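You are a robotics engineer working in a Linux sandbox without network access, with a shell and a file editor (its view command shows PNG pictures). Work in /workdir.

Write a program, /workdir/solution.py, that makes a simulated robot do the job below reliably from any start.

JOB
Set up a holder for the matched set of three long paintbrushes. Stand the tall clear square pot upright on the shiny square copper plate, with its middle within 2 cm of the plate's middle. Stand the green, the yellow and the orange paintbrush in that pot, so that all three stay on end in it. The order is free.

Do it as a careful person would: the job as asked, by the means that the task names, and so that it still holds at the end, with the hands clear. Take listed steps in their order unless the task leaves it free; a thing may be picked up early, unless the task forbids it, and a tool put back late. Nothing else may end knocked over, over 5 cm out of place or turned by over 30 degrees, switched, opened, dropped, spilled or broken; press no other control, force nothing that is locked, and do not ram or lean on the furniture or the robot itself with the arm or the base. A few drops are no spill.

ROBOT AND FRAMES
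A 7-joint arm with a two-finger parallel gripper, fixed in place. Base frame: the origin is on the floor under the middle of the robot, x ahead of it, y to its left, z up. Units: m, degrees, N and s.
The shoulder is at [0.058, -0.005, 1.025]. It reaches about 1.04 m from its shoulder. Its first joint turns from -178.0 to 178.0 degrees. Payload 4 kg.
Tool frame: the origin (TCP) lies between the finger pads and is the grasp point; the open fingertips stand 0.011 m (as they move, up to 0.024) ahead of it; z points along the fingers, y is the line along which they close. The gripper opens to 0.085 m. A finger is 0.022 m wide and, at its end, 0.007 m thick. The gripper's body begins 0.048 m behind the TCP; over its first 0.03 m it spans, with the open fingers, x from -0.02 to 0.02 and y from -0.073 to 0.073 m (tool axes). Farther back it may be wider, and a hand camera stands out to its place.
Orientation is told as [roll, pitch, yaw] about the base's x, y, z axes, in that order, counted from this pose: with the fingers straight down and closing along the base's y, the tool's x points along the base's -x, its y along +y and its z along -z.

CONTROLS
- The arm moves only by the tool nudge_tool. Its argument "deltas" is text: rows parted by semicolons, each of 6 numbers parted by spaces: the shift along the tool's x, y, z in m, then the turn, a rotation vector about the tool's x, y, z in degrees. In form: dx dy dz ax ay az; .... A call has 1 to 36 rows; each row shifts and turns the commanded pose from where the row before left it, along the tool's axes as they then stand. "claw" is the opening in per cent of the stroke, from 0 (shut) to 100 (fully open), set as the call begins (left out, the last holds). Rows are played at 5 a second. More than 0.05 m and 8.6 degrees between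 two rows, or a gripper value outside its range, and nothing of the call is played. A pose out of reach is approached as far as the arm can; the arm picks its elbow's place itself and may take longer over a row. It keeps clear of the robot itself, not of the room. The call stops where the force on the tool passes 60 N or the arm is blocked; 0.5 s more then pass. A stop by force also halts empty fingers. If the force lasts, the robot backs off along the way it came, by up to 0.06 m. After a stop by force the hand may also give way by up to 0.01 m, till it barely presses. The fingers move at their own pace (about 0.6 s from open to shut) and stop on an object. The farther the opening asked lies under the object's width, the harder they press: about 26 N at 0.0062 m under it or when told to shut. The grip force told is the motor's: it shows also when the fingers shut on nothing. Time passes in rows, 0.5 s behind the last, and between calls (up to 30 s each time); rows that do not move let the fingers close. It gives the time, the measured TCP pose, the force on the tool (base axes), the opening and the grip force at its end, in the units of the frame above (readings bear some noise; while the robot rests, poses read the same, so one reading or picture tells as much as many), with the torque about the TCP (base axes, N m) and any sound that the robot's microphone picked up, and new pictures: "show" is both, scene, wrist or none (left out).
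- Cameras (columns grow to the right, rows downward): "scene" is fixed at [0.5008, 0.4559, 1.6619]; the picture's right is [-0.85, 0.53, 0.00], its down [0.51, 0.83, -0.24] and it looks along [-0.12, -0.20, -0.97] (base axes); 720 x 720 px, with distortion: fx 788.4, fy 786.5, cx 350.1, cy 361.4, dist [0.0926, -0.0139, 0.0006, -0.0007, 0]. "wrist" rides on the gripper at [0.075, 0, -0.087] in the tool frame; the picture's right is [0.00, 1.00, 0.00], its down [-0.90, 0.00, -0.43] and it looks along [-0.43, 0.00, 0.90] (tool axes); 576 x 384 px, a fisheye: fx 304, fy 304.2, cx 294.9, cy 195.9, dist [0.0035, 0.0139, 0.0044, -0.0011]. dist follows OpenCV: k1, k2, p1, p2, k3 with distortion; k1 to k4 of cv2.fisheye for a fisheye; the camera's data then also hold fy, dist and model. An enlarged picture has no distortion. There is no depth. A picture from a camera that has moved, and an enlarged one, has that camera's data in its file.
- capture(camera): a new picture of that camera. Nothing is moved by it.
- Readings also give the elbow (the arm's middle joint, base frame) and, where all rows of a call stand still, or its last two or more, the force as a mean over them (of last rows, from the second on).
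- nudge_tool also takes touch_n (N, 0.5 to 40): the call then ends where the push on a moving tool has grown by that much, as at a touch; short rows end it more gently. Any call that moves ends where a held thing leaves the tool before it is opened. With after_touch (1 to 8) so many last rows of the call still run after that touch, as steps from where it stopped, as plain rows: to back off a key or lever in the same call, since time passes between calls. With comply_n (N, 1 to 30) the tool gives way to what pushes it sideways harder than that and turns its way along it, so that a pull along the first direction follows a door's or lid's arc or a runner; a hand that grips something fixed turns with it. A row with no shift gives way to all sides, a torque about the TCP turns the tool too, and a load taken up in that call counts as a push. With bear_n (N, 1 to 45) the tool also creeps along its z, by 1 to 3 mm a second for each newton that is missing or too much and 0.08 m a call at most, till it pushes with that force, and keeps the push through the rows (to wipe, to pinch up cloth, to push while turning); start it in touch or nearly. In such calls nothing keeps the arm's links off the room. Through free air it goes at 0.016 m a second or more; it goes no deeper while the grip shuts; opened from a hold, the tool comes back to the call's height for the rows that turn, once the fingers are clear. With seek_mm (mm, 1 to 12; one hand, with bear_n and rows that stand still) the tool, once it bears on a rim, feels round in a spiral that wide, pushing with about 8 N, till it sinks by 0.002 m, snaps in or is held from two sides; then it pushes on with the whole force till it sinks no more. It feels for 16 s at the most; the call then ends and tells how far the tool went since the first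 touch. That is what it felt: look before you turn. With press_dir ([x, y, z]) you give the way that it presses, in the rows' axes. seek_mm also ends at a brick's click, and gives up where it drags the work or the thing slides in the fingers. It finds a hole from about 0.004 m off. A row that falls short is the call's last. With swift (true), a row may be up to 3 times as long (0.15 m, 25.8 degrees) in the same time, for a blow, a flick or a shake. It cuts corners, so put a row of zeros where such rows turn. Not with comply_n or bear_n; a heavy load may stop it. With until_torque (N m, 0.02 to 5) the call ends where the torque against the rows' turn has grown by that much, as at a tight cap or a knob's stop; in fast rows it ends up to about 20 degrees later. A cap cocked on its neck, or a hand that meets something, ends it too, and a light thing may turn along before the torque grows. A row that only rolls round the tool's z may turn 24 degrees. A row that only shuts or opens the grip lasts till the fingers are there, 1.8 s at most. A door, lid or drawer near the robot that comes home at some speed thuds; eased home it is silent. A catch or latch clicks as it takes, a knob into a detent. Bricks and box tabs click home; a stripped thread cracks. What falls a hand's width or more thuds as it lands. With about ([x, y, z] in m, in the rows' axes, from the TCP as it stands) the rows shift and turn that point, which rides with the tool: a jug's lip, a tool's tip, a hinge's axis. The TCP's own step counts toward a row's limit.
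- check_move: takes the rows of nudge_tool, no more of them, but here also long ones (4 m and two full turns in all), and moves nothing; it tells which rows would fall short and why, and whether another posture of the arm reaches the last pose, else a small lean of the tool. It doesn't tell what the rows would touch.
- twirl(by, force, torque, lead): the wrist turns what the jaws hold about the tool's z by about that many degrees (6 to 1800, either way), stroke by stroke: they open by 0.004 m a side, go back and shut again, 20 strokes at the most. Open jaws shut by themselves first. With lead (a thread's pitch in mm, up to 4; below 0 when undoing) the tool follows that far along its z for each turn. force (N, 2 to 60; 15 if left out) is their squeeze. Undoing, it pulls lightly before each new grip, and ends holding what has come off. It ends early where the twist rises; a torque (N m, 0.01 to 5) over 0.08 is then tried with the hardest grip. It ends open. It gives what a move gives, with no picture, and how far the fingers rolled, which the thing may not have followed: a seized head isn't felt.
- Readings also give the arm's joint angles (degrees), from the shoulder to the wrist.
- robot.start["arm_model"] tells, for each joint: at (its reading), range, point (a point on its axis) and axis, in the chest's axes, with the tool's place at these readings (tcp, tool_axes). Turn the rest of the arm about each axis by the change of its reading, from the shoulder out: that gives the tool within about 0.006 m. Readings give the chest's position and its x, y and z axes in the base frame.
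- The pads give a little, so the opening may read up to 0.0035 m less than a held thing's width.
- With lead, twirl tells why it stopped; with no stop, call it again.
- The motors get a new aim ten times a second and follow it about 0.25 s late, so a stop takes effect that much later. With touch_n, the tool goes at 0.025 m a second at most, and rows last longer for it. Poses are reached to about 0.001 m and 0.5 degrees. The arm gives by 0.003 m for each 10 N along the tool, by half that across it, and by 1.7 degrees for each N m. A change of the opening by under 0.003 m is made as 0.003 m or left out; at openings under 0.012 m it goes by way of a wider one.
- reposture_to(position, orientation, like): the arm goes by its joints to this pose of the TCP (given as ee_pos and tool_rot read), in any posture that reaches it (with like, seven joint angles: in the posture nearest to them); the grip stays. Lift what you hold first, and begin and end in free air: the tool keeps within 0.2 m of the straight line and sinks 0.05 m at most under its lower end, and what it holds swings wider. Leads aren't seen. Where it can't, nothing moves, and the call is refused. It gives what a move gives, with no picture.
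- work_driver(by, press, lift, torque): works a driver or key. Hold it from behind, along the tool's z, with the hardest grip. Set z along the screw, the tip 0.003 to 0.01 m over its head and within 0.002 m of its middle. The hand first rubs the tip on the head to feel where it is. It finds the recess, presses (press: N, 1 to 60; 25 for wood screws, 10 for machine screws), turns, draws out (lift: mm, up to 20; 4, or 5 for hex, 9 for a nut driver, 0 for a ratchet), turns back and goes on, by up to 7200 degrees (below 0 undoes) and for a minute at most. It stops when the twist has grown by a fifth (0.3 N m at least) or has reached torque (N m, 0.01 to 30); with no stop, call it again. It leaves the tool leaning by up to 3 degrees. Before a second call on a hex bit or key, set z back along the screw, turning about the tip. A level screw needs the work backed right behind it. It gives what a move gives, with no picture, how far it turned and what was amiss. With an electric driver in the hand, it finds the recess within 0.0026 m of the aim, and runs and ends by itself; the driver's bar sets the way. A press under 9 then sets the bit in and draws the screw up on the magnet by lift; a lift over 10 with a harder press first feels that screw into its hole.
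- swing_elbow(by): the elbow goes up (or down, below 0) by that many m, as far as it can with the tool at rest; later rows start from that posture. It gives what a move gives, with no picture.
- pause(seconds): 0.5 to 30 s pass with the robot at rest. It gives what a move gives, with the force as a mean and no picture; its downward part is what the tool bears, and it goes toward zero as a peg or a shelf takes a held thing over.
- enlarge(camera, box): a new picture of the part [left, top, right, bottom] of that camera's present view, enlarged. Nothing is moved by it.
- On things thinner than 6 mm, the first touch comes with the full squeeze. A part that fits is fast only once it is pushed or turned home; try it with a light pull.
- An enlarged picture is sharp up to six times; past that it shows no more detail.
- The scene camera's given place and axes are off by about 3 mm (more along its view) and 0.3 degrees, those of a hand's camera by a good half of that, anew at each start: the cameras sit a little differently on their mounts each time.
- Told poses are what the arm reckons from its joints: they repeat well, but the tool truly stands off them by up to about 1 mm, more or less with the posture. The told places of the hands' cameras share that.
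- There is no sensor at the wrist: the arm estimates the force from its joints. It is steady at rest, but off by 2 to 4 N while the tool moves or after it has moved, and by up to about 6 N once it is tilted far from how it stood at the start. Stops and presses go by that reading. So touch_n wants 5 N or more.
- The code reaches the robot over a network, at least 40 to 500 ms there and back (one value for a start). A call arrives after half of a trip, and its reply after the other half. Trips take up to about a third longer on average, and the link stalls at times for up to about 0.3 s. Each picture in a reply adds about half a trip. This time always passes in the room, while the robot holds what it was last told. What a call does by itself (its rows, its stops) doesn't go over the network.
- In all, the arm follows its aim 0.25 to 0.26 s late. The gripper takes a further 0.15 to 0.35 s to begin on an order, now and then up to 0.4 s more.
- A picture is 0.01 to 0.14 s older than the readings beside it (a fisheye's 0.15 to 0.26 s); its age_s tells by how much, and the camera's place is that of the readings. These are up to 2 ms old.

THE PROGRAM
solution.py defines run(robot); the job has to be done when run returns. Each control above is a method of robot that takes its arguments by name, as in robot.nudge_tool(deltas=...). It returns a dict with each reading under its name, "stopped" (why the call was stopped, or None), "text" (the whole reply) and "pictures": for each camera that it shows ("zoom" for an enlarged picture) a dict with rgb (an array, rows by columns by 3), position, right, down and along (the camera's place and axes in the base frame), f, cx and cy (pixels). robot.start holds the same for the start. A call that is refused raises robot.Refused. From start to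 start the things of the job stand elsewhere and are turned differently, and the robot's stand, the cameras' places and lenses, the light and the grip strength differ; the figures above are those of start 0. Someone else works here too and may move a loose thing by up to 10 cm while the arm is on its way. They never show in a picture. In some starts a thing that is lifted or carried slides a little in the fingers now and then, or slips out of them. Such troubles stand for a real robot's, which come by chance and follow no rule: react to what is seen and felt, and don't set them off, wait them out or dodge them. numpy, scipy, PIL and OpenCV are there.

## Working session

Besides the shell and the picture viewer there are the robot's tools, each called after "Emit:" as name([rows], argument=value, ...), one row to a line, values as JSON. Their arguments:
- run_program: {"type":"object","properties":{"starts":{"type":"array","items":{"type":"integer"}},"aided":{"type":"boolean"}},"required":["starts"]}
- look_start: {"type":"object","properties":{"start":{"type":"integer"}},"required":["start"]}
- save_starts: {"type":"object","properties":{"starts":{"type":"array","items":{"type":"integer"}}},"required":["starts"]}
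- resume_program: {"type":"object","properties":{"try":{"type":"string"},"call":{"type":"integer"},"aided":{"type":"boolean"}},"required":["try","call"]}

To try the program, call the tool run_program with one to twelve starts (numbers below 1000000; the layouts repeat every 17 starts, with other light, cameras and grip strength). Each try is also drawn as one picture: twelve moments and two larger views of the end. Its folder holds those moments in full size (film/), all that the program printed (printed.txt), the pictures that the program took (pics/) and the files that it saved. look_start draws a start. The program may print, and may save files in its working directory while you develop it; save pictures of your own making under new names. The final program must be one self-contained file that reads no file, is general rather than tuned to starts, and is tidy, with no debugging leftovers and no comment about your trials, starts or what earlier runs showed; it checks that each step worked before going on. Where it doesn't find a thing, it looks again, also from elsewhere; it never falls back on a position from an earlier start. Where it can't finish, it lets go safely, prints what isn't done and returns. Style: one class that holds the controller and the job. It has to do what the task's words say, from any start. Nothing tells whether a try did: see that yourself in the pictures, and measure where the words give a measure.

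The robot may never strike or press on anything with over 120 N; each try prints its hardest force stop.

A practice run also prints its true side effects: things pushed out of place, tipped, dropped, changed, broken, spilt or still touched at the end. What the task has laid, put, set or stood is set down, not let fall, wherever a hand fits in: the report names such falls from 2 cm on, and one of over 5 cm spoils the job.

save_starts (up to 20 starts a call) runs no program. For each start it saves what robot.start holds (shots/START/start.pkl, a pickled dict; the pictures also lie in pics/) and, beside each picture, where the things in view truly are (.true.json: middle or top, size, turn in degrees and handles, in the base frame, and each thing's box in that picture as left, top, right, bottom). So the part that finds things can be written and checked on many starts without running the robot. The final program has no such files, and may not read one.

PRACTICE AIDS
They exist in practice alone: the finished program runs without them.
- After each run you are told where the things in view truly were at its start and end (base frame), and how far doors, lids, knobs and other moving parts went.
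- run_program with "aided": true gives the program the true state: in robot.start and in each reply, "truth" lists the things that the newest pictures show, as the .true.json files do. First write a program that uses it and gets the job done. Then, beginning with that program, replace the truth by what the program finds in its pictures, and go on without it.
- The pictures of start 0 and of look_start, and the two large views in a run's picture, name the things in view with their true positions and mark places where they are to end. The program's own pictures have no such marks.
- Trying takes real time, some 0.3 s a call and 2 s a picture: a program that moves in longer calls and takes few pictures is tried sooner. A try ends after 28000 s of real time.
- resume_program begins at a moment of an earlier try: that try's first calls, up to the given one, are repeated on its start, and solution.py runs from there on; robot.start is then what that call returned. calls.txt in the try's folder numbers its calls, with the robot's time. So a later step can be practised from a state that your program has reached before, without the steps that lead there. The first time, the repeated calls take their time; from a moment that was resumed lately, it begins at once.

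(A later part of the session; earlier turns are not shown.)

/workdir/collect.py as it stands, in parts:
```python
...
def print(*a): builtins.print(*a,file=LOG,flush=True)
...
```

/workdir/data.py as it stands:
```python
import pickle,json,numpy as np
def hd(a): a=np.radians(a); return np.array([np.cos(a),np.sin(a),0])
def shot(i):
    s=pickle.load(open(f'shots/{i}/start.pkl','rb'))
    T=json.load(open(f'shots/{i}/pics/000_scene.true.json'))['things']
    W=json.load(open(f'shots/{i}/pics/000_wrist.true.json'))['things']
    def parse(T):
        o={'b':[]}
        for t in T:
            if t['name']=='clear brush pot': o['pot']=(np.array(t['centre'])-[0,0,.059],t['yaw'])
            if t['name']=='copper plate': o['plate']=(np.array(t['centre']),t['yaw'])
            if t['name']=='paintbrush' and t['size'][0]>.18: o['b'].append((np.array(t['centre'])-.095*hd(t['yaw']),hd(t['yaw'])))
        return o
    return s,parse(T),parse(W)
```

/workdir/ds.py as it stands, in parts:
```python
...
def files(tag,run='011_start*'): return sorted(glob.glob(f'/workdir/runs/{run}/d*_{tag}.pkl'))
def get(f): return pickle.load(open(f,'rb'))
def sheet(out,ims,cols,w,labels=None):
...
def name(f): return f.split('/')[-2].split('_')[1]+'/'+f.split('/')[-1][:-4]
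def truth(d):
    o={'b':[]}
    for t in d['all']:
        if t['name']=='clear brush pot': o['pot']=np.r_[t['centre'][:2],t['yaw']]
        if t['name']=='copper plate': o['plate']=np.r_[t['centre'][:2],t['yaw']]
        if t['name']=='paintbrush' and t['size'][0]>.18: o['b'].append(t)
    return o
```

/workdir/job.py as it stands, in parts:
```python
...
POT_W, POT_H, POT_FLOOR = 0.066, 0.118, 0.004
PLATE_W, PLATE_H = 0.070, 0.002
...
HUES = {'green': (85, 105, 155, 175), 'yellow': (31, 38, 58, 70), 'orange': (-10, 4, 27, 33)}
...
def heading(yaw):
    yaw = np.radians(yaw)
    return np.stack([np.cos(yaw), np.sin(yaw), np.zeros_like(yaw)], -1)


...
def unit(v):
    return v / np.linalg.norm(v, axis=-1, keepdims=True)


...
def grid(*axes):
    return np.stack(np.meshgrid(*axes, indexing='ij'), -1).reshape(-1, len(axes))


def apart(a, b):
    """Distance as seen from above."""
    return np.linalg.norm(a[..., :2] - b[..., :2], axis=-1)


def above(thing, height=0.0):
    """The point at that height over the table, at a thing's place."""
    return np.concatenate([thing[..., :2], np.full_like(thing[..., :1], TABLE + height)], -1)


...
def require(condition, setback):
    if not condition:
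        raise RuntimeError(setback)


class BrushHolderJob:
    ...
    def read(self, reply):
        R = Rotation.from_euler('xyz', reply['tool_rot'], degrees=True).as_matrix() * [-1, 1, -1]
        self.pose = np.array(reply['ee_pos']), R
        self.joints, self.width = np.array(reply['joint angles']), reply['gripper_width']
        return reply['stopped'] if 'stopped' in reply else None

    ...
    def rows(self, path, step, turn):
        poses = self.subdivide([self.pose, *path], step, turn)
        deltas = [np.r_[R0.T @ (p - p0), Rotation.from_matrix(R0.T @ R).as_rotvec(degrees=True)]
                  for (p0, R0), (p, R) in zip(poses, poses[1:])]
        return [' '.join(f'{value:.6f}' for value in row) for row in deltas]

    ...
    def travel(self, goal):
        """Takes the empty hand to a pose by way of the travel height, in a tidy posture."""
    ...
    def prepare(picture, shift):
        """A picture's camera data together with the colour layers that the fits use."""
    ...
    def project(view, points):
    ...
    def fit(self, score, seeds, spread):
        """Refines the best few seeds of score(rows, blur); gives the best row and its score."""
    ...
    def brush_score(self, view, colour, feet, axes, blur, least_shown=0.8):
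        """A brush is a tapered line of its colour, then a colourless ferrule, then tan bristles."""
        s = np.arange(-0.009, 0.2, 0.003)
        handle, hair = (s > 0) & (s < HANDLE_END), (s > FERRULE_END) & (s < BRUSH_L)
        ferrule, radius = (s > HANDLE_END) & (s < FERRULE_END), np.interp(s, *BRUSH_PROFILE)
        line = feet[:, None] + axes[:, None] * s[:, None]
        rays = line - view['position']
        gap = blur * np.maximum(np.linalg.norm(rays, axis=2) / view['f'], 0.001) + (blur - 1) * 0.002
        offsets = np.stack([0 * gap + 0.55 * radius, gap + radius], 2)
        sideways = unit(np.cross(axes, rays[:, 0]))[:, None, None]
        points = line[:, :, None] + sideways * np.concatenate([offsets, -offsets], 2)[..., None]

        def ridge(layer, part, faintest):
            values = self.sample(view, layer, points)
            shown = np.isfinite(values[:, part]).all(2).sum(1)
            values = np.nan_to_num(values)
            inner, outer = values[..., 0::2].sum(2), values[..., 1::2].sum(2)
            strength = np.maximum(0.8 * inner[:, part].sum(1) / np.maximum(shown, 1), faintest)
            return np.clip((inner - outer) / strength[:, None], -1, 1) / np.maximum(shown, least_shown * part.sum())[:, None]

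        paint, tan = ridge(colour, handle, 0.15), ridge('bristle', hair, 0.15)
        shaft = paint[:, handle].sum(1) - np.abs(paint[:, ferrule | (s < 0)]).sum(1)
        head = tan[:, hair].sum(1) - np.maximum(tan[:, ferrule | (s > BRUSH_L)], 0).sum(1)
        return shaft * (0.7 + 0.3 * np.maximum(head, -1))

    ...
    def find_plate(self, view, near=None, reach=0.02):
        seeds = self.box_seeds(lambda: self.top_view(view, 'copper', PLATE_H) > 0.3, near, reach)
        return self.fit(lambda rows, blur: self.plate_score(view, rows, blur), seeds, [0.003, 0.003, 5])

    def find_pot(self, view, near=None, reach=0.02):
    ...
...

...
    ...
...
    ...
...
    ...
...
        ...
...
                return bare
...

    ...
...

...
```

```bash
            ground = cv2.morphologyEx(cv2.blur(light, (5, 5)), cv2.MORPH_OPEN, np.ones((55, 55)))
            return cv2.medianBlur(light, 5) > np.maximum(ground, -2.3) + 0.3

        seeds = self.box_seeds(lighter_than_the_table, near, reach)
        return self.fit(lambda rows, blur: self.pot_score(view, rows, blur), seeds, [0.003, 0.003, 5])

    @staticmethod
    def lying_line(brush):
        """Foot and axis of a brush that lies on the table; its yaw points to the bristles."""
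        axis = heading(brush[..., 2])
        return above(brush, BRUSH_R) - axis * BRUSH_L / 2, axis

    def find_lying(self, view, colour, near=None, reach=0.02):
        if near is None:
            paint = np.maximum(self.top_view(view, colour, BRUSH_R), 0)
            thin = cv2.morphologyEx(paint, cv2.MORPH_TOPHAT, np.ones((7, 7))) > 0.07
            lines = cv2.HoughLinesP(np.uint8(thin.T), 1, np.pi / 180, 14, minLineLength=16, maxLineGap=4)
            ends = self.ticks[lines.reshape(-1, 2, 2)] if lines is not None else np.zeros((0, 2, 2))
            i, turn, slide = grid(np.arange(len(ends)), [-2, 0, 2, 178, 180, 182], np.arange(-0.02, 0.07, 0.006)).T
            ends = ends[i.astype(int)]
            yaw = azimuth(ends[:, 1] - ends[:, 0]) + turn
            seeds = np.c_[ends.mean(1) + heading(yaw)[:, :2] * slide[:, None], yaw]
        else:
            seeds = near + grid(*[np.arange(-reach, reach + 0.001, 0.003)] * 2, np.arange(-6, 7, 3))

        def score(rows, blur):
            feet, axes = self.lying_line(rows)
            along = np.clip(((above(self.pot) - feet) * axes).sum(1), 0, BRUSH_L)[:, None]
            outside_pot = apart(feet + axes * along, self.pot) > POT_W / 2 - 0.003
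            return self.brush_score(view, colour, feet, axes, blur, 0.8 if near is None else 0.5) * outside_pot

        return self.fit(score, seeds, [0.003, 0.003, 2])

    def find_standing(self, views, colour):
        """Foot, axis and score of a brush with its foot on the pot's floor."""
        sides = heading(self.pot[2] + np.array([0, 90]))

        def line(rows):
            feet = above(self.pot, PLATE_H + POT_FLOOR) + np.clip(rows[:, :2], -0.028, 0.028) @ sides
            return feet, unit(above(self.pot, PLATE_H + POT_H) + np.clip(rows[:, 2:], -0.026, 0.026) @ sides - feet)

        def score(rows, blur):
            each = [self.brush_score(view, colour, *line(rows), blur) for view in views]
            return (np.mean(each, 0) + np.min(each, 0)) / 2

        seeds = grid(*[np.linspace(-0.026, 0.026, 7)] * 4)
        best, value = self.fit(score, seeds[np.abs(seeds[:, 2:]).max(1) > 0.02], [0.005, 0.005, 0.003, 0.003])
        return *(part[0] for part in line(best[None])), value

    def find_held(self, view, colour, held):
        """Foot and axis (tool axes) of the brush between the fingers, and the score."""
        p, R = self.pose
        swing = np.degrees(np.arctan2(-held[1][2], held[1][0]))

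        def line(rows):  # rows: swing, length up to the pads, and where the axis passes between them
            axes = heading(-rows[:, 0])[:, [0, 2, 1]]
            return np.c_[np.zeros(len(rows)), rows[:, 2:]] - axes * rows[:, 1:2], axes

        def score(rows, blur):
            feet, axes = line(rows)
            unlikely = (0.002 * np.abs(rows[:, 0] - swing) + 0.01 * (rows[:, 2] / 0.003) ** 2
                        + 0.01 * ((rows[:, 3] - 0.0205) / 0.002) ** 2)
            return self.brush_score(view, colour, p + feet @ R.T, axes @ R.T, blur, 0.5) - unlikely

        seeds = grid(swing + np.arange(-10, 46, 2), np.arange(0.125, 0.182, 0.003), [-0.002, 0, 0.002], [0.0205])
        best, value = self.fit(score, seeds, [2, 0.002, 0.001, 0.001])
        feet, axes = line(best[None] * [1, 1, 0, 1])
        return (feet[0], axes[0]), value

    def locate(self, find, sure, least):
        """Finds a thing in this round's pictures, adding pictures from the wrist while in doubt."""
        best = None, 0.0
        for i, aside in enumerate((None, 0, -35, 35)):
            if i == len(self.views):
                bearing = self.work_bearing + aside
                self.travel((self.shoulder * [1, 1, 0] + 0.52 * heading(bearing) + UP * TRAVEL_Z, attitude(bearing, 25)))
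                self.grip(FULL_OPENING)
                self.views.append(self.look('wrist'))
            best = max(best, find(self.views[i]), key=lambda found: found[1])
            if best[1] > sure:
                break
        return best[0] if best[1] > least else None

    # ------------------------------------------------------------------ the pot

    def survey(self):
        """Finds the pot and the plate anew."""
        self.park()
        scene = self.look('scene')
        self.views = [scene]
        if self.just_set:  # the hand knows where it left the pot better than the scene camera does
            seen, score = self.find_pot(scene, self.pot)
            if score > 0.55 and apart(seen, self.pot) < 0.02:
                self.scene_shift = self.scene_shift + above(self.pot) - above(seen)
                scene['position'] = scene['position'] + above(self.pot) - above(seen)
            self.just_set = False
        pot = self.locate(self.find_pot, 0.55, 0.45)
        require(pot is not None, 'the pot is not found standing')
        self.standing = {colour: (foot + above(pot) - above(self.pot), axis) for colour, (foot, axis) in self.standing.items()}
        self.pot = pot

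        def find_plate(view):
            bare = self.find_plate(view)
            if bare[1] > 0.75 or self.plate is None or apart(self.plate, pot) > 0.06:
                return bare
            covered, score = self.find_plate(view, self.plate)
            return covered, score + 0.45  # the pot dims the plate and hides parts of its edges

        plate = self.locate(find_plate, 0.75, 0.6)
        require(plate is not None, 'the plate is not found')
        self.plate = plate

    def approach_yaw(self, place):
        """The direction from which the arm reaches over a place most easily with a level hand."""
        r, hand, arm = apart(place, self.shoulder), 0.27, 0.5
        return self.bearing(place) + np.degrees(np.arccos(np.clip((r * r + hand * hand - arm * arm) / (2 * r * hand), -1, 1)))

    def pot_grasp(self, yaw, tilt):
        """The poses in which the hand waits before the pot, holds it, and holds it on the plate."""
        yaw = yaw + wrap(self.pot[2] - yaw, 90)
        grasp = above(self.pot, POT_H - 0.025), attitude(yaw, tilt)
        final_yaw = yaw + wrap(self.approach_yaw(self.plate) - yaw, 90)
        return shifted(grasp, -0.09 * grasp[1][:, 2]), grasp, (above(self.plate, PLATE_H + POT_H - 0.025), attitude(final_yaw, tilt))

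    def choose_pot_grasp(self):
        bearing = self.bearing(self.pot)
        options = itertools.product(self.pot[2] + 90 * np.arange(4), (0, 12, 24, 36, 60, 75))
        for yaw, tilt in sorted(options, key=lambda option: abs(wrap(option[0] - bearing)) / 4 + option[1]):
            poses = self.pot_grasp(yaw, tilt)
            if self.clearance(poses[:2], FULL_OPENING) > 0.002 and self.in_reach(*poses):
                return yaw, tilt
        raise RuntimeError('the pot is out of reach')

    def pot_detour(self, start, goal):
        """A point to carry the pot by, so that it stays over bare table."""
        def cost(via):
            points = np.vstack([np.linspace(start, via, 15), np.linspace(via, goal, 15)])
            points = points[(apart(points, start) > 0.06) & (apart(points, goal) > 0.08)]
            room = np.minimum(self.on_map(self.room, points), self.on_map(self.margin, points))
            return np.maximum(0.055 - room, 0).sum() + 0.5 * apart(via, (start + goal) / 2)

        sideways = heading(azimuth(goal - start) + 90)
        return min(((start + goal) / 2 + sideways * offset for offset in np.arange(-0.08, 0.081, 0.02)), key=cost)

    def set_pot(self):
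        self.map_table(self.views[0], [self.pot, self.plate, (self.pot + self.plate) / 2])
        self.grip(FULL_OPENING)
        self.travel(self.aloft((above(self.plate, 0.23), attitude(self.bearing(self.plate), 5)), 0))
        plate, score = self.find_plate(self.look('wrist'), self.plate)
        require(score > (0.6 if apart(self.pot, self.plate) > 0.12 else 0.3), 'the plate is not where it was seen')
        self.plate = plate

        choice = self.choose_pot_grasp()
        self.travel(self.pot_grasp(*choice)[0])
        pot, score = self.find_pot(self.look('wrist'), self.pot)
        require(score > 0.4, 'the pot is not where it was seen')
        self.pot = pot
        hover, grasp, goal = self.pot_grasp(*choice)
        self.move([hover])
        require(self.feel([grasp]) < 0.004, 'the fingers met something on their way to the pot')
        pot, score = self.find_pot(self.look('wrist'), self.pot, 0.012)
        require(score > 0.3 and apart(pot, self.pot) < 0.007, 'the pot is no longer between the fingers')
        self.rest_height = grasp[0][2]
        self.grip(POT_W - 0.01)
        require(abs(self.width - POT_W) < 0.006, 'the pot was not gripped by its sides')

        lift = UP * CARRY_LIFT
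        self.move([shifted(grasp, lift)], 0.008)
        via = self.pot_detour(grasp[0], goal[0])
        self.move([(via + lift, grasp[1]), shifted(goal, lift - UP * PLATE_H)], 0.02)
        require(self.width > POT_W - 0.006, 'the pot slipped out of the fingers')
        self.feel([shifted(goal, -0.005 * UP)], 0.0015)
        self.release(FULL_OPENING)
        self.move([shifted(self.pose, -0.09 * goal[1][:, 2])], 0.02)

        view, expected = self.look('wrist'), np.r_[goal[0][:2], angles(goal[1])[0]]
        pot, score = self.find_pot(view, expected)
        require(score > 0.4, 'the pot does not stand where it was set down')
        pot = expected if apart(pot, expected) < 0.006 else pot
        self.standing, self.pot, self.just_set = {}, pot, True

    def release(self, opening):
        self.grip(opening)
        self.rest_height, self.way_back = None, []

    def let_go(self):
        """Sets down whatever the hand holds."""
        if self.rest_height is None:
            return
        if self.width > 0.003:
            if self.way_back:
                self.play(self.rows(self.way_back, 0.02, 7))
            self.feel([(np.r_[self.pose[0][:2], self.rest_height], self.pose[1])], 0.003)
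        self.release(self.width + (0.02 if self.width > 0.03 else 0.01))

    # ------------------------------------------------------------------ the brushes

    def side_yaw(self):
        """The direction, square to the pot's sides, from which brushes are put in."""
        yaw = self.approach_yaw(self.pot)
        return yaw + wrap(self.pot[2] - yaw, 90)

    def inspection_pose(self):
        return above(self.pot, 0.195) - 0.11 * heading(self.side_yaw()), attitude(self.side_yaw(), 70)

    def inspect(self):
        """Finds the brushes that stand in the pot, from the side and from above."""
        self.grip(FULL_OPENING)
        views = [self.look('wrist'), self.look('scene')]
        found = {colour: self.find_standing(views, colour) for colour in HUES}
        self.standing = {}
        for colour, (foot, axis, score) in sorted(found.items(), key=lambda item: -item[1][2]):
            taken = any(np.linalg.norm(foot - f + 0.12 * (axis - a)) < 0.005 for f, a in self.standing.values())
            if score > 0.25 and not taken:
                self.standing[colour] = foot, axis

    def find_brushes(self):
        """The places of the brushes that lie on the table; those in the pot are kept in self.standing."""
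        seen = {colour: self.find_lying(self.views[0], colour) for colour in HUES}
        lying = {colour: place for colour, (place, score) in seen.items() if score > 0.72}
        if any((colour in lying) == (colour in self.standing) for colour in HUES):
            self.travel(self.inspection_pose())
            self.inspect()
        for colour in HUES:
            if colour in lying and colour in self.standing:
                if apart(lying[colour], self.pot) < 0.15:
                    del lying[colour]
                else:
                    del self.standing[colour]
            elif colour not in lying and colour not in self.standing:
                place = self.locate(lambda view: self.find_lying(view, colour), 0.72, 0.5)
                if place is not None:
                    lying[colour] = place
        return lying

    def brush_grasp(self, brush, length, tilt, turn):
        """The pose that pinches a lying brush that far from its foot, the fingertips just off the table."""
        foot, axis = self.lying_line(brush)
        R = attitude(brush[2] + turn, tilt)
        depth = FINGERTIP - (BRUSH_R - 0.0008 - 0.011 * abs(R[2, 0])) / abs(R[2, 2])
        return foot + axis * length - R[:, 2] * depth, R

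    def choose_brush_grasp(self, colour, brush):
        """(length, tilt, turn) and whether the brush can go into the pot from that grasp or must be shifted first."""
        def cost(option):
            (length, tilt, turn), direct = option
            p, R = self.brush_grasp(brush, length, tilt, turn)
            fingers = p + R[:, 2] * FINGERTIP + grid([-0.012, -0.004, 0.004, 0.012], [-0.023, -0.018, -0.013, 0.013, 0.018, 0.023], [0]) @ R.T
            blocked = np.mean(self.on_map(self.room, fingers) == 0)
            tries = sum(c == colour and apart(place, brush) < 0.005 and abs(grasp[0] - length) < 0.012 and grasp[2] == turn
                        for c, place, grasp in self.tried)
            preference = abs(length - 0.153) * 20 if direct else 1 + abs(length - 0.1) * 5
            return preference + abs(tilt + 2) / 40 + 12 * blocked + 0.7 * tries

        options = [(grasp, True) for grasp in itertools.product((0.153, 0.146, 0.139), (0, -10, -20, 10), [0])]
        options += [(grasp, False) for grasp in itertools.product(np.arange(0.02, 0.161, 0.02), (0, -12, 12, -22, 22), (0, 180))]
        for grasp, direct in sorted(options, key=cost):
            pose = self.brush_grasp(brush, *grasp)
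            if self.clearance([shifted(pose, UP * 0.2), pose], BRUSH_OPENING) > 0.008 and self.in_reach(pose):
                self.tried.append((colour, brush, grasp))
                return grasp, direct
        raise RuntimeError(f'the {colour} brush is out of reach')

    def plan_insertion(self, held):
        """Poses before the pot, over its mouth and in it. The brush leans away from the hand, in a free lane."""
        forward, left = heading(self.side_yaw() + np.array([0, 90]))
        floor, mouth = above(self.pot, PLATE_H + POT_FLOOR), above(self.pot, PLATE_H + POT_H)
        in_hand = np.c_[held[1], [0, 1, 0], np.cross(held[1], [0, 1, 0])]
        best = -1, None
        for height, rim_ahead, lane in itertools.product((0.018, 0.085), (0.016, 0.009), (1, -1, 0, 0.4, -0.4)):
            foot = floor - 0.015 * forward + 0.014 * lane * left
            axis = unit(mouth + rim_ahead * forward + 0.019 * lane * left - foot)
            sideways = unit(np.cross(forward, axis))
            R = np.c_[axis, sideways, np.cross(axis, sideways)] @ in_hand.T
            entry = mouth + UP * height - 0.008 * forward + 0.008 * lane * left
            path = [(point - R @ held[0], R) for point in (entry - 0.1 * forward, entry, foot)]
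            room = min(self.clearance(path, 0.009, held), self.clearance(path[-1:], BRUSH_OPENING))
            if room > 0.004:
                return path
            best = max(best, (room, path), key=lambda option: option[0])
        return best[1]

    def plan_carry(self, grasp, held, direct):
        """Legs that take a brush just over the table to an open place and turn it there toward the pot.
        For a direct grasp they go on: they raise it on its foot and bring it before the pot."""
        yaw, middle = self.side_yaw(), held[0] + held[1] * BRUSH_L / 2
        R = Rotation.from_euler('z', yaw - azimuth(grasp[1] @ held[1]), degrees=True).as_matrix() @ grasp[1]
        insertion = self.plan_insertion(held) if direct else []

        places = self.cells[::8, ::8].reshape(-1, 3)
        reach = apart(places, self.shoulder)
        places = places[(reach > 0.4) & (reach < 0.7) & (apart(places, self.pot) > 0.17) & (self.on_map(self.margin, places) > 0.04)]
        strip = places[:, None] + heading(yaw) * np.linspace(-0.1, 0.1, 15)[:, None]
        cost = (4 * np.maximum(0.16 - self.on_map(self.margin, places), 0)
                + (4 if direct else 30) * np.maximum(0.03 - self.on_map(self.room, strip), 0).mean(1)
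                + apart(places, above(self.pot) - 0.24 * heading(yaw)))

        checks = 0
        for lift, place in itertools.product((CARRY_LIFT, 0.2), places[np.argsort(cost)[:60:2]]):
            start = self.aloft(shifted(grasp, UP * lift), 0) if lift > CARRY_LIFT else shifted(grasp, UP * lift)
            level = place + UP * (BRUSH_R + CARRY_LIFT) - R @ middle, R
            over = shifted(level, UP * (lift - CARRY_LIFT))
            away = shifted(start, 0.4 * (over[0] + R @ middle - start[0] - start[1] @ middle))
            legs = [[start], [away, *self.sweep(away, over, middle, self.turn_to(over)), level]]
            if direct:
                before = insertion[0]
                upright = level[0] + R @ held[0] - before[1] @ held[0], before[1]
                legs += [self.sweep(level, upright, held[0]), [(np.r_[before[0][:2], upright[0][2]], before[1]), before]]
            path = [grasp] + [pose for leg in legs for pose in leg]
            if self.clearance(path, 0.009, held) > min(0.012, self.clearance([grasp], 0.009, held) - 0.003):
                if self.can_follow(path + insertion[1:]):
                    return legs
                checks += 1
                require(checks < 12, 'the arm cannot carry the brush from this grasp')
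        raise RuntimeError('there is no free way to carry the brush')

    def carry(self, path, colour, step=0.025):
        try:
            self.move(path, step)
        finally:
            require(self.width > 0.003, f'the {colour} brush slipped out of the fingers')

    def take_brush(self, colour, brush):
        choice, direct = self.choose_brush_grasp(colour, brush)
        self.grip(0.06)
        self.travel(self.aloft(shifted(self.brush_grasp(brush, *choice), UP * 0.07), 0))
        brush, score = self.find_lying(self.look('wrist'), colour, brush)
        require(score > 0.6, f'the {colour} brush is not where it was seen')
        grasp, (foot, axis) = self.brush_grasp(brush, *choice), self.lying_line(brush)
        held = (foot - grasp[0]) @ grasp[1], axis @ grasp[1]
        legs = self.plan_carry(grasp, held, direct)

        self.grip(BRUSH_OPENING)
        self.move([shifted(grasp, UP * 0.045)])
        require(self.feel([shifted(grasp, UP * 0.004)]) < 0.003 and self.feel([grasp], 0.002) < 0.002,
                f'the fingers met something on their way to the {colour} brush')
        seen, score = self.find_lying(self.look('wrist'), colour, brush, 0.012)
        require(score > 0.35 and apart(seen, brush) < 0.007, f'the {colour} brush is no longer between the fingers')
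        self.rest_height = grasp[0][2]
        self.grip(0)
        require(0.004 < self.width < 0.012, f'the {colour} brush was not gripped')

        self.carry(legs[0], colour, 0.01)
        self.carry(legs[1], colour)
        if not direct:
            self.let_go()
            return
        for leg in legs[2:]:
            self.way_back = [self.pose] + self.way_back
            self.carry(leg, colour)
            self.way_back = leg[-2::-1] + self.way_back
        self.put_in(colour, held)

    def put_in(self, colour, held):
        scene = self.look('scene')
        require(self.find_pot(scene, self.pot, 0.11)[1] < max(0.55, self.find_pot(scene, self.pot, 0.004)[1] + 0.2),
                'the pot is not where it was seen')
        held, score = self.find_held(self.look('wrist'), colour, held)
        require(score > 0.3, f'the {colour} brush does not sit in the fingers as it should')
        before, entry, inside = self.plan_insertion(held)
        self.way_back = [before] + self.way_back
        self.carry([before, entry], colour, 0.02)
        self.way_back = [entry] + self.way_back
        short = self.feel([shifted(inside, UP * 0.008)])
        if short < 0.003:
            self.feel([shifted(inside, -UP * 0.002)], 0.002)
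        require(short < 0.02 or self.width < 0.003, f'the {colour} brush met something on its way into the pot')
        self.release(BRUSH_OPENING)
        self.move([shifted(self.pose, -0.05 * self.pose[1][:, 2])], 0.012)
        self.move([self.inspection_pose()])
        self.inspect()
        require(colour in self.standing, f'the {colour} brush is not seen in the pot')

    # ------------------------------------------------------------------ the job

    def next_step(self):
        """Looks at the table and does the next open thing; False once nothing more can be done."""
        self.survey()
        if apart(self.pot, self.plate) > ON_PLATE:
            self.undone = ['the pot is not on the plate'] + [f'the {c} brush is not in the pot' for c in HUES if c not in self.standing]
            self.set_pot()
            return True
        lying = self.find_brushes()
        self.undone = [f'the {c} brush is not in the pot' + ('' if c in lying else ' and was not found')
                       for c in HUES if c not in self.standing]
        if not lying:
            return False
        self.map_table(self.views[0], list(lying.values()))
        attempts = [colour for colour, _, _ in self.tried]
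        colour = min(lying, key=lambda c: apart(lying[c], self.pot) + 0.1 * attempts.count(c))
        self.take_brush(colour, lying[colour])
        return True

    def run(self):
        for _ in range(ROUNDS):
            try:
                self.let_go()
                if not self.next_step():
                    break
            except (RuntimeError, self.robot.Refused) as setback:
                print(f'Setback: {setback}. Looking again.')
        self.let_go()
        self.park()
        print('Not done: ' + '; '.join(self.undone) + '.' if self.undone else
              'Done: the pot stands on the plate with the three brushes in it.')


def run(robot):
    BrushHolderJob(robot).run()
E
cat > devtail.py <<'E'


# ---------------- development wrapper
import time as _time, traceback as _tb
_LOG = open('log.txt', 'w')
def _log(*a): print(*a, file=_LOG, flush=True)
def _fmt(r):
    if isinstance(r, tuple): return '(' + ', '.join(_fmt(x) for x in r) + ')'
    if isinstance(r, np.ndarray): return np.array2string(r, precision=4, suppress_small=True)
    if isinstance(r, float): return '%.4f' % r
    return str(r)[:100]
def _wrap(name):
    f = getattr(BrushHolderJob, name)
    def g(self, *a, **k):
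        t = _time.process_time()
        r = f(self, *a, **k)
        _log('   ', name, [x for x in a if isinstance(x, (str, float))], '' if name.startswith('plan') else _fmt(r), '%.1fs' % (_time.process_time() - t))
        return r
    setattr(BrushHolderJob, name, g)
for _n in 'find_pot find_plate find_lying find_standing find_held choose_brush_grasp choose_pot_grasp feel can_follow plan_carry'.split(): _wrap(_n)
_read = BrushHolderJob.read
def _read2(self, reply):
    r = _read(self, reply)
    _log('t', reply['time_s'], _fmt(self.pose[0]), angles(self.pose[1]).round(), 'w', self.width, 'q', self.joints.round().astype(int), 'F', reply.get('contact_force'), (r or '')[:70])
    return r
BrushHolderJob.read = _read2
_req = require
def require(c, s):
    if not c: _log('SETBACK', s)
    _req(c, s)
E
python3 - <<'E'
import sys; sys.path.insert(0,'/workdir')
from data import shot
import numpy as np
R=[]
for i in range(17):
    s,T,W=shot(i)
    for f,d in T['b']: R.append([np.linalg.norm((f+d*x)[:2]-[.058,-.005]) for x in (.153,.095,.02)])
R=np.array(R); print(R.max(0),R.min(0),np.sort(R[:,0])[-6:])
E
cat job.py devtail.py > solution.py
```

```text
[0.72945929 0.73946805 0.78745459] [0.34617982 0.34948104 0.36006546] [0.64632892 0.66290775 0.67286497 0.6898434  0.70559445 0.72945929]
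```

```bash
cd /workdir && cat > t7.py <<'E'
from job import *
from ds import *
from data import shot
import types
class Rb: start=shot(0)[0]
J=BrushHolderJob(Rb)
print('held')
o=[]
for f in files('lift')+files('carry'):
    d=get(f); T=truth(d)
    if d['width']<.007: continue
    t=min(T['b'],key=lambda t:np.linalg.norm(t['centre']-d['p'])); m=(t['centre']-d['p'])@d['R']
    w=J.prepare(d['pics']['wrist'],0); c=max(HUES,key=lambda c:np.nanmean(w[c][280:330,290:298])); J.pose=d['p'],d['R']
    (foot,ax),q=J.find_held(w,c,(None,np.array([1.,0,0]))); e=(foot+ax*.095-m)*1000
    o.append('%s%.2f a%.0f(%.0f,%.0f)'%(c[0],q,np.degrees(np.arctan2(-ax[2],ax[0])),e[0],e[2]))
print(' '.join(o))
for f in files('inspect'):
    d=get(f); T=truth(d); w,s=(J.prepare(d['pics'][c],0) for c in ('wrist','scene'))
    ps,_=J.find_pot(s,T['pot']); s['position'][:2]+=T['pot'][:2]-ps[:2]; J.pot=T['pot']; o=[]
    for c in HUES:
        foot,axis,sc=J.find_standing([w,s],c); e=min(np.linalg.norm(foot+axis*.095-t['centre']) for t in T['b'])
        o.append('%s %.2f e%.0f'%(c[0],sc,e*1000))
    print(name(f)[5:],'n',sum(t['centre'][2]>.78 for t in T['b']),' | '.join(o))
for f in files('survey'):
    d=get(f); T=truth(d); s=J.prepare(d['pics']['scene'],0); J.pot,ps=J.find_pot(s); pl,sc=J.find_plate(s)
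    print(name(f)[5:],'lying',sum(.7<t['centre'][2]<.78 for t in T['b']),'pot %.2f(%.0f) plate %.2f(%.0f) %.2f'%(ps,apart(J.pot,T['pot'])*1000,sc,apart(pl,T['plate'])*1000,J.find_plate(s,T['plate'])[1]),[round(J.find_lying(s,c)[1],2) for c in HUES])
E
python3 t7.py
```

```text
held
o0.97 a-4(-1,-4) g0.85 a27(5,-8) g0.89 a15(4,-4) g0.93 a-0(-2,-9) o0.60 a14(2,-6) o0.93 a-4(-2,-5) y0.97 a1(-3,-8) g0.90 a14(-1,-4) y0.91 a-4(-1,-5) g0.91 a0(-2,-9) o0.91 a15(2,-3) y0.92 a9(4,-0) o0.79 a20(8,-1) g0.95 a-8(0,-9) o0.95 a4(1,-6) y0.97 a2(-1,-8) g0.88 a18(7,-5) g0.91 a-2(-1,-11) o0.86 a15(3,-3) o0.76 a5(-7,5) y0.88 a0(-6,-9) g0.85 a14(1,-4) y0.78 a1(-5,0) g0.91 a-1(-1,-10) y0.92 a9(4,-1) o0.83 a16(4,-2) g0.95 a2(1,0) o0.92 a7(3,-3) y0.92 a10(2,-3)
13/d17_inspect n 1 g 0.00 e10 | y 0.02 e12 | o 0.32 e0
13/d28_inspect n 2 g 0.50 e3 | y 0.12 e9 | o 0.36 e1
14/d15_inspect n 1 g 0.01 e14 | y 0.33 e4 | o 0.15 e54
14/d22_inspect n 2 g 0.42 e9 | y 0.40 e2 | o 0.14 e37
14/d29_inspect n 3 g 0.45 e7 | y 0.40 e3 | o 0.60 e1
15/d13_inspect n 1 g 0.00 e14 | y 0.01 e16 | o 0.66 e1
15/d20_inspect n 2 g 0.00 e20 | y 0.55 e10 | o 0.67 e1
15/d27_inspect n 3 g 0.66 e14 | y 0.75 e16 | o 0.67 e12
16/d13_inspect n 1 g 0.01 e17 | y 0.49 e3 | o 0.19 e26
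16/d20_inspect n 2 g 0.64 e16 | y 0.69 e17 | o 0.28 e28
18/d17_inspect n 1 g 0.00 e35 | y 0.59 e5 | o 0.19 e37
18/d28_inspect n 2 g 0.00 e13 | y 0.67 e12 | o 0.58 e5
25/d13_inspect n 1 g 0.39 e3 | y 0.00 e10 | o 0.00 e23
25/d20_inspect n 2 g 0.39 e3 | y 0.01 e15 | o 0.50 e4
25/d27_inspect n 3 g 0.37 e1 | y 0.51 e2 | o 0.46 e8
13/d01_survey lying 3 pot 0.85(8) plate 1.00(5) 1.00 [0.95, 0.96, 0.96]
13/d07_survey lying 3 pot 0.89(6) plate 0.66(5) 0.66 [0.95, 0.95, 0.96]
13/d11_survey lying 2 pot 0.89(6) plate 0.66(5) 0.66 [0.93, 0.41, 0.93]
13/d18_survey lying 1 pot 0.87(6) plate 0.60(5) 0.60 [0.93, 0.37, 0.49]
13/d22_survey lying 1 pot 0.88(6) plate 0.59(5) 0.59 [0.92, 0.38, 0.51]
13/d29_survey lying 0 pot 0.39(10) plate 0.58(648) 0.59 [0.0, 0.42, 0.48]
14/d01_survey lying 3 pot 0.94(4) plate 1.00(7) 1.00 [0.93, 0.9, 0.92]
14/d07_survey lying 3 pot 0.76(7) plate 0.49(651) 0.76 [0.93, 0.9, 0.92]
14/d09_survey lying 3 pot 0.76(7) plate 0.49(651) 0.76 [0.93, 0.95, 0.92]
14/d16_survey lying 2 pot 0.76(6) plate 0.49(651) 0.68 [0.93, 0.65, 0.92]
14/d23_survey lying 1 pot 0.75(6) plate 0.49(651) 0.61 [0.0, 0.66, 0.93]
14/d30_survey lying 0 pot 0.75(6) plate 0.49(651) 0.57 [0.0, 0.65, 0.45]
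15/d01_survey lying 3 pot 0.87(7) plate 0.99(7) 0.99 [0.92, 0.88, 0.94]
15/d07_survey lying 3 pot 0.84(7) plate 0.59(605) 0.69 [0.91, 0.88, 0.94]
15/d14_survey lying 2 pot 0.83(7) plate 0.59(605) 0.66 [0.91, 0.88, 0.41]
15/d21_survey lying 1 pot 0.81(7) plate 0.59(660) 0.63 [0.91, 0.47, 0.71]
15/d28_survey lying 0 pot 0.81(7) plate 0.59(605) 0.56 [0.29, 0.47, 0.7]
16/d01_survey lying 3 pot 0.89(4) plate 1.00(2) 1.00 [0.94, 0.93, 0.95]
16/d07_survey lying 3 pot 0.85(2) plate 0.54(582) 0.60 [0.94, 0.93, 0.95]
16/d14_survey lying 2 pot 0.80(2) plate 0.53(602) 0.60 [0.95, 0.43, 0.95]
16/d21_survey lying 1 pot 0.79(2) plate 0.53(602) 0.59 [0.35, 0.43, 0.95]
16/d26_survey lying 1 pot 0.79(2) plate 0.54(581) 0.59 [0.35, 0.42, 0.94]
18/d01_survey lying 3 pot 0.93(4) plate 1.00(4) 1.00 [0.91, 0.95, 0.94]
18/d07_survey lying 3 pot 0.86(3) plate 0.84(4) 0.84 [0.92, 0.96, 0.94]
18/d11_survey lying 2 pot 0.86(3) plate 0.84(4) 0.84 [0.29, 0.95, 0.94]
18/d18_survey lying 1 pot 0.86(3) plate 0.79(4) 0.79 [0.28, 0.54, 0.94]
18/d22_survey lying 1 pot 0.86(3) plate 0.79(4) 0.79 [0.28, 0.55, 0.94]
18/d29_survey lying 0 pot 0.83(3) plate 0.75(4) 0.75 [0.28, 0.56, 0.35]
25/d01_survey lying 3 pot 0.85(6) plate 1.00(4) 1.00 [0.95, 0.95, 0.94]
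25/d07_survey lying 3 pot 0.87(6) plate 0.66(739) 0.50 [0.95, 0.95, 0.96]
25/d14_survey lying 2 pot 0.84(6) plate 0.64(739) 0.48 [0.31, 0.94, 0.96]
25/d21_survey lying 1 pot 0.83(6) plate 0.64(739) 0.48 [0.0, 0.95, 0.72]
25/d28_survey lying 0 pot 0.83(6) plate 0.67(739) 0.43 [0.0, 0.45, 0.73]
```

```bash
cd /workdir && cat > t8.py <<'E'
from job import *
from ds import *
from data import shot
class Rb: start=shot(0)[0]
J=BrushHolderJob(Rb); ims=[];lab=[]
for f,c in [('14/d30','yellow'),('15/d21','orange'),('25/d28','orange'),('18/d29','yellow'),('13/d22','orange'),('16/d21','yellow')]:
    d=get(f'runs/011_start{f}_survey.pkl'); T=truth(d); s=J.prepare(d['pics']['scene'],0); J.pot,ps=J.find_pot(s,T['pot'])
    x,sc=J.find_lying(s,c); foot,ax=J.lying_line(x); uv=J.project(s,np.array([foot,foot+ax*.19])).astype(int)
    im=s['rgb'].copy(); cv2.circle(im,tuple(uv[0]),5,(255,0,0)); cv2.circle(im,tuple(uv[1]),5,(0,255,0)); m=np.clip(uv.mean(0).astype(int),120,600)
    ims.append(im[m[1]-120:m[1]+120,m[0]-120:m[0]+120]); lab.append(f'{f} {c} {sc:.2f}')
sheet('v/m3.png',ims,6,300,lab)
E
python3 t8.py
```

```text
(no output)
```

View /workdir/v/m3.png

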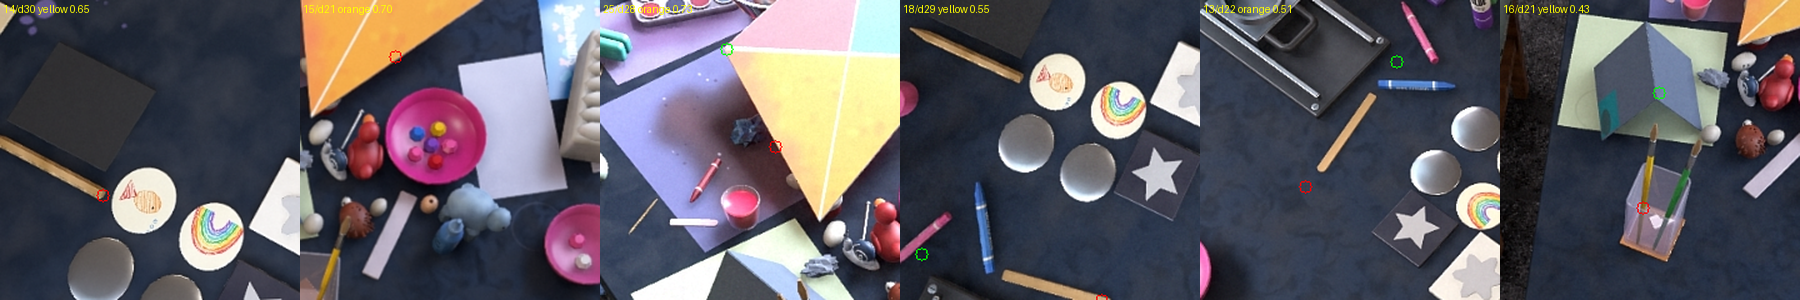

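```bash
cd /workdir && python3 - <<'E'
s=open('job.py').read()
s=s.replace("values[..., 0::2].sum(2), values[..., 1::2].sum(2)","values[..., 0::2].mean(2), values[..., 1::2].max(2)")
s=s.replace("ridge(colour, handle, 0.15), ridge('bristle', hair, 0.15)","ridge(colour, handle), ridge('bristle', hair)").replace("def ridge(layer, part, faintest)","def ridge(layer, part)").replace("np.maximum(shown, 1), faintest)","np.maximum(shown, 1), 0.075)")
s=s.replace("return shaft * (0.7 + 0.3 * np.maximum(head, -1))","return shaft * (0.5 + 0.5 * np.maximum(head, 0))")
s=s.replace("swing + np.arange(-10, 46, 2)","swing + np.arange(0, 46, 2)")
s=s.replace("unlikely = (0.002 * np.abs(rows[:, 0] - swing) + 0.01","unlikely = (np.maximum(0.001 * (rows[:, 0] - swing), 0.05 * (swing - rows[:, 0])) + 0.01")
s=s.replace("        pot = self.locate(self.find_pot, 0.55, 0.45)\n","""
        def find_pot(view):
            unmoved = self.find_pot(view, self.pot) if self.pot is not None else (None, 0.0)
            return unmoved if unmoved[1] > 0.6 else max(unmoved, self.find_pot(view), key=lambda found: found[1])

        pot = self.locate(find_pot, 0.55, 0.45)
""")
s=s.replace("self.find_plate(view, self.plate)\n            return covered","self.find_plate(view, self.plate, 0.06)\n            return covered")
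open('job.py','w').write(s)
E
python3 t7.py | awk 'NR<=17{print;next}{printf "%s %s %s %s; ", $3,$9,$10,$11}'; cat job.py devtail.py > solution.py
```

```text
held
o0.95 a3(-0,2) g0.85 a27(6,-8) g0.86 a14(4,-5) g0.92 a1(-1,-7) o0.55 a0(-5,-17) o0.90 a2(-1,1) y0.96 a1(-2,-8) g0.89 a14(-1,-4) y0.90 a1(-0,-0) g0.91 a8(1,-2) o0.92 a15(2,-4) y0.93 a9(4,-0) o0.80 a20(8,-1) g0.93 a1(2,-1) o0.95 a4(1,-5) y0.97 a3(1,-8) g0.86 a17(6,-5) g0.91 a8(2,-1) o0.79 a15(3,-3) o0.58 a5(-6,5) y0.86 a5(-2,-5) g0.80 a14(1,-4) y0.58 a8(-5,9) g0.91 a9(2,-1) y0.92 a2(2,-8) o0.79 a23(11,-0) g0.94 a0(2,-2) o0.88 a7(4,-4) y0.92 a9(2,-3)
13/d17_inspect n 1 g 0.00 e10 | y 0.00 e26 | o 0.23 e2
13/d28_inspect n 2 g 0.37 e3 | y 0.06 e9 | o 0.26 e1
14/d15_inspect n 1 g 0.00 e31 | y 0.27 e3 | o 0.11 e50
14/d22_inspect n 2 g 0.37 e3 | y 0.34 e2 | o 0.12 e39
14/d29_inspect n 3 g 0.39 e6 | y 0.33 e3 | o 0.52 e2
15/d13_inspect n 1 g 0.00 e16 | y 0.01 e16 | o 0.60 e2
15/d20_inspect n 2 g 0.00 e22 | y 0.42 e6 | o 0.63 e1
15/d27_inspect n 3 g 0.50 e2 | y 0.63 e14 | o 0.59 e1
16/d13_inspect n 1 g 0.00 e19 | y 0.48 e3 | o 0.08 e11
16/d20_inspect n 2 g 0.51 e10 | y 0.60 e17 | o 0.22 e28
18/d17_inspect n 1 g 0.00 e31 | y 0.56 e4 | o 0.10 e16
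18/d28_inspect n 2 g 0.00 e18 | y 0.62 e6 | o 0.49 e3
25/d13_inspect n 1 g 0.27 e8 | y 0.00 e11 | o 0.00 e8
25/d20_inspect n 2 g 0.25 e1 | y 0.00 e18 | o 0.43 e2
25/d27_inspect n 3 g 0.22 e3 | y 0.35 e5 | o 0.34 e7
3 [0.92, 0.93, 0.94]; 3 [0.93, 0.93, 0.93]; 2 [0.88, 0.3, 0.9]; 1 [0.88, 0.3, 0.33]; 1 [0.88, 0.32, 0.32]; 0 [0.0, 0.31, 0.31]; 3 [0.89, 0.85, 0.89]; 3 [0.9, 0.86, 0.88]; 3 [0.9, 0.92, 0.88]; 2 [0.89, 0.46, 0.89]; 1 [0.0, 0.46, 0.89]; 0 [0.0, 0.46, 0.3]; 3 [0.85, 0.85, 0.91]; 3 [0.85, 0.84, 0.92]; 2 [0.85, 0.84, 0.21]; 1 [0.85, 0.25, 0.45]; 0 [0.2, 0.26, 0.46]; 3 [0.91, 0.9, 0.93]; 3 [0.91, 0.9, 0.93]; 2 [0.91, 0.3, 0.93]; 1 [0.26, 0.3, 0.93]; 1 [0.26, 0.3, 0.92]; 3 [0.83, 0.93, 0.92]; 3 [0.85, 0.94, 0.91]; 2 [0.21, 0.93, 0.91]; 1 [0.2, 0.39, 0.91]; 1 [0.2, 0.39, 0.92]; 0 [0.2, 0.4, 0.31]; 3 [0.92, 0.92, 0.92]; 3 [0.92, 0.92, 0.94]; 2 [0.21, 0.91, 0.94]; 1 [0.0, 0.92, 0.55]; 0 [0.0, 0.32, 0.56]; 
```

```bash
cd /workdir && python3 - <<'E'
s=open('job.py').read()
a=s.index("    def find_standing"); b=s.index("    def find_held")
s=s[:a]+'''    def find_standing(self, views, colour):
        """Foot and axis of that brush if it stands in the pot, else None."""
        sides = heading(self.pot[2] + np.array([0, 90]))

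        def line(rows):  # rows: where the brush meets the pot's floor, and where its mouth
            feet = above(self.pot, PLATE_H + POT_FLOOR) + np.clip(rows[:, :2], -0.028, 0.028) @ sides
            return feet, unit(above(self.pot, PLATE_H + POT_H) + np.clip(rows[:, 2:], -0.026, 0.026) @ sides - feet)

        def score(rows, blur, paint=colour):
            each = [self.brush_score(view, paint, *line(rows), blur) for view in views]
            return (np.mean(each, 0) + np.min(each, 0)) / 2

        seeds = grid(*[np.linspace(-0.026, 0.026, 7)] * 4)
        best, value = self.fit(score, seeds[np.abs(seeds[:, 2:]).max(1) > 0.02], [0.005, 0.005, 0.003, 0.003])
        if value < 0.13 or max(HUES, key=lambda paint: score(best[None], 1, paint)[0]) != colour:
            return None
        return tuple(part[0] for part in line(best[None]))

'''+s[b:]
a=s.index("        self.standing = {}\n        for colour, (foot, axis, score)"); b=s.index("    def brush_grasp")
s=s[:a]+'''        self.standing = {colour: line for colour, line in found.items() if line is not None}

    def find_brushes(self):
        """The places of the brushes that lie on the table; those in the pot are kept in self.standing."""
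        seen = {colour: self.find_lying(self.views[0], colour) for colour in HUES}
        lying = {colour: place for colour, (place, score) in seen.items() if score > 0.7}
        if any(colour not in lying and colour not in self.standing for colour in HUES):
            self.travel(self.inspection_pose())
            self.inspect()
        self.standing = {colour: line for colour, line in self.standing.items() if colour not in lying}
        for colour in HUES:
            if colour not in lying and colour not in self.standing:
                lying[colour] = self.locate(lambda view: self.find_lying(view, colour), 0.7, 0.55)
        return {colour: place for colour, place in lying.items() if place is not None}

'''+s[b:]
s=s.replace("require(score > 0.6, f'the {colour} brush is not where","require(score > 0.65, f'the {colour} brush is not where")
s=s.replace("require(score > 0.35 and apart(seen","require(score > 0.25 and apart(seen")
open('job.py','w').write(s)
E
cat job.py devtail.py > solution.py
```

```text
(no output)
```

Emit:
run_program(starts=[0,13])

```text
start 0: the program ran to its end; ended at 211 s after 117 calls; force stops 0; side effects: none; picture: runs/012_start0/film.png
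truly, at the start (base frame, m): clear brush pot middle [0.408, 0.575, 0.779], turned -157.0 degrees; copper plate middle [0.4, 0.423, 0.721], turned -75.0 degrees; paintbrush middle [0.555, 0.175, 0.725], turned 161.0 degrees; clear pot top [0.408, 0.575, 0.724], turned -157.0 degrees; paintbrush middle [0.486, 0.341, 0.725], turned 26.0 degrees; paintbrush middle [0.644, 0.294, 0.725], turned 131.0 degrees
truly, at the end (base frame, m): clear brush pot middle [0.398, 0.426, 0.781], turned -154.0 degrees; copper plate middle [0.4, 0.423, 0.721], turned -75.0 degrees; paintbrush middle [0.394, 0.437, 0.812], turned 116.0 degrees; clear pot top [0.398, 0.426, 0.726], turned -154.0 degrees; paintbrush middle [0.375, 0.428, 0.812], turned 128.0 degrees; paintbrush middle [0.411, 0.446, 0.812], turned 108.0 degrees
Done: the pot stands on the plate with the three brushes in it.

start 13: the program ran to its end; ended at 586 s after 478 calls; force stops 0; side effects: none; picture: runs/012_start13/film.png
truly, at the start (base frame, m): clear brush pot middle [0.553, 0.504, 0.779], turned -5.0 degrees; copper plate middle [0.282, 0.34, 0.721], turned 49.0 degrees; paintbrush middle [0.557, 0.129, 0.725], turned -60.0 degrees; clear pot top [0.553, 0.504, 0.724], turned -5.0 degrees; paintbrush middle [0.454, 0.116, 0.725], turned 140.0 degrees; paintbrush middle [0.459, 0.311, 0.725], turned -86.0 degrees; wet plaster plaque middle [0.601, 0.367, 0.724], turned -45.0 degrees; rainbow picture disc middle [0.691, 0.355, 0.721], turned -45.0 degrees; powdered star tile middle [0.672, 0.432, 0.722], turned -45.0 degrees; fish picture disc middle [0.742, 0.304, 0.721], turned -45.0 degrees; badge shell middle [0.739, 0.403, 0.722], turned -45.0 degrees; scratch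 art board middle [0.779, 0.2, 0.721], turned -45.0 degrees; badge shell middle [0.79, 0.352, 0.722], turned -45.0 degrees; puff paint bottle lid middle [0.476, 0.615, 0.778], turned -45.0 degrees; wooden stylus middle [0.822, 0.242, 0.724], turned -45.0 degrees; dry clay piece middle [0.312, 0.542, 0.73], turned -95.0 degrees
truly, at the end (base frame, m): clear brush pot middle [0.283, 0.341, 0.781], turned -31.0 degrees; copper plate middle [0.282, 0.34, 0.721], turned 49.0 degrees; paintbrush middle [0.561, 0.3, 0.724], turned 150.0 degrees; clear pot top [0.283, 0.341, 0.726], turned -31.0 degrees; paintbrush middle [0.541, 0.218, 0.724], turned 150.0 degrees; paintbrush middle [0.58, 0.239, 0.724], turned 150.0 degrees
Setback: the fingers met something on their way to the pot. Looking again.
Setback: the arm cannot carry the brush from this grasp. Looking again.
Setback: the arm cannot carry the brush from this grasp. Looking again.
Setback: the arm cannot carry the brush from this grasp. Looking again.
Setback: the arm cannot carry the brush from this grasp. Looking again.
Setback: the arm cannot carry the brush from this grasp. Looking again.
Setback: the arm cannot carry the brush from this grasp. Looking again.
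Setback: the arm cannot carry the brush from this grasp. Looking again.
Setback: the arm cannot carry the brush from this grasp. Looking again.
Setback: the arm cannot carry the brush from this grasp. Looking again.
Setback: the arm cannot carry the brush from this grasp. Looking again.
Setback: the arm cannot carry the brush from this grasp. Looking again.
Setback: the arm cannot carry the brush from this grasp. Looking again.
Setback: the arm cannot carry the brush from this grasp. Looking again.
Setback: the arm cannot carry the brush from this grasp. Looking again.
Setback: the arm cannot carry the brush from this grasp. Looking again.
Setback: the arm cannot carry the brush from this grasp. Looking again.
Setback: the arm cannot carry the brush from this grasp. Looking again.
Setback: the arm cannot carry the brush from this grasp. Looking again.
Setback: the arm cannot carry the brush from this grasp. Looking again.
Not done: the green brush is not in the pot; the yellow brush is not in the pot; the orange brush is not in the pot.
```

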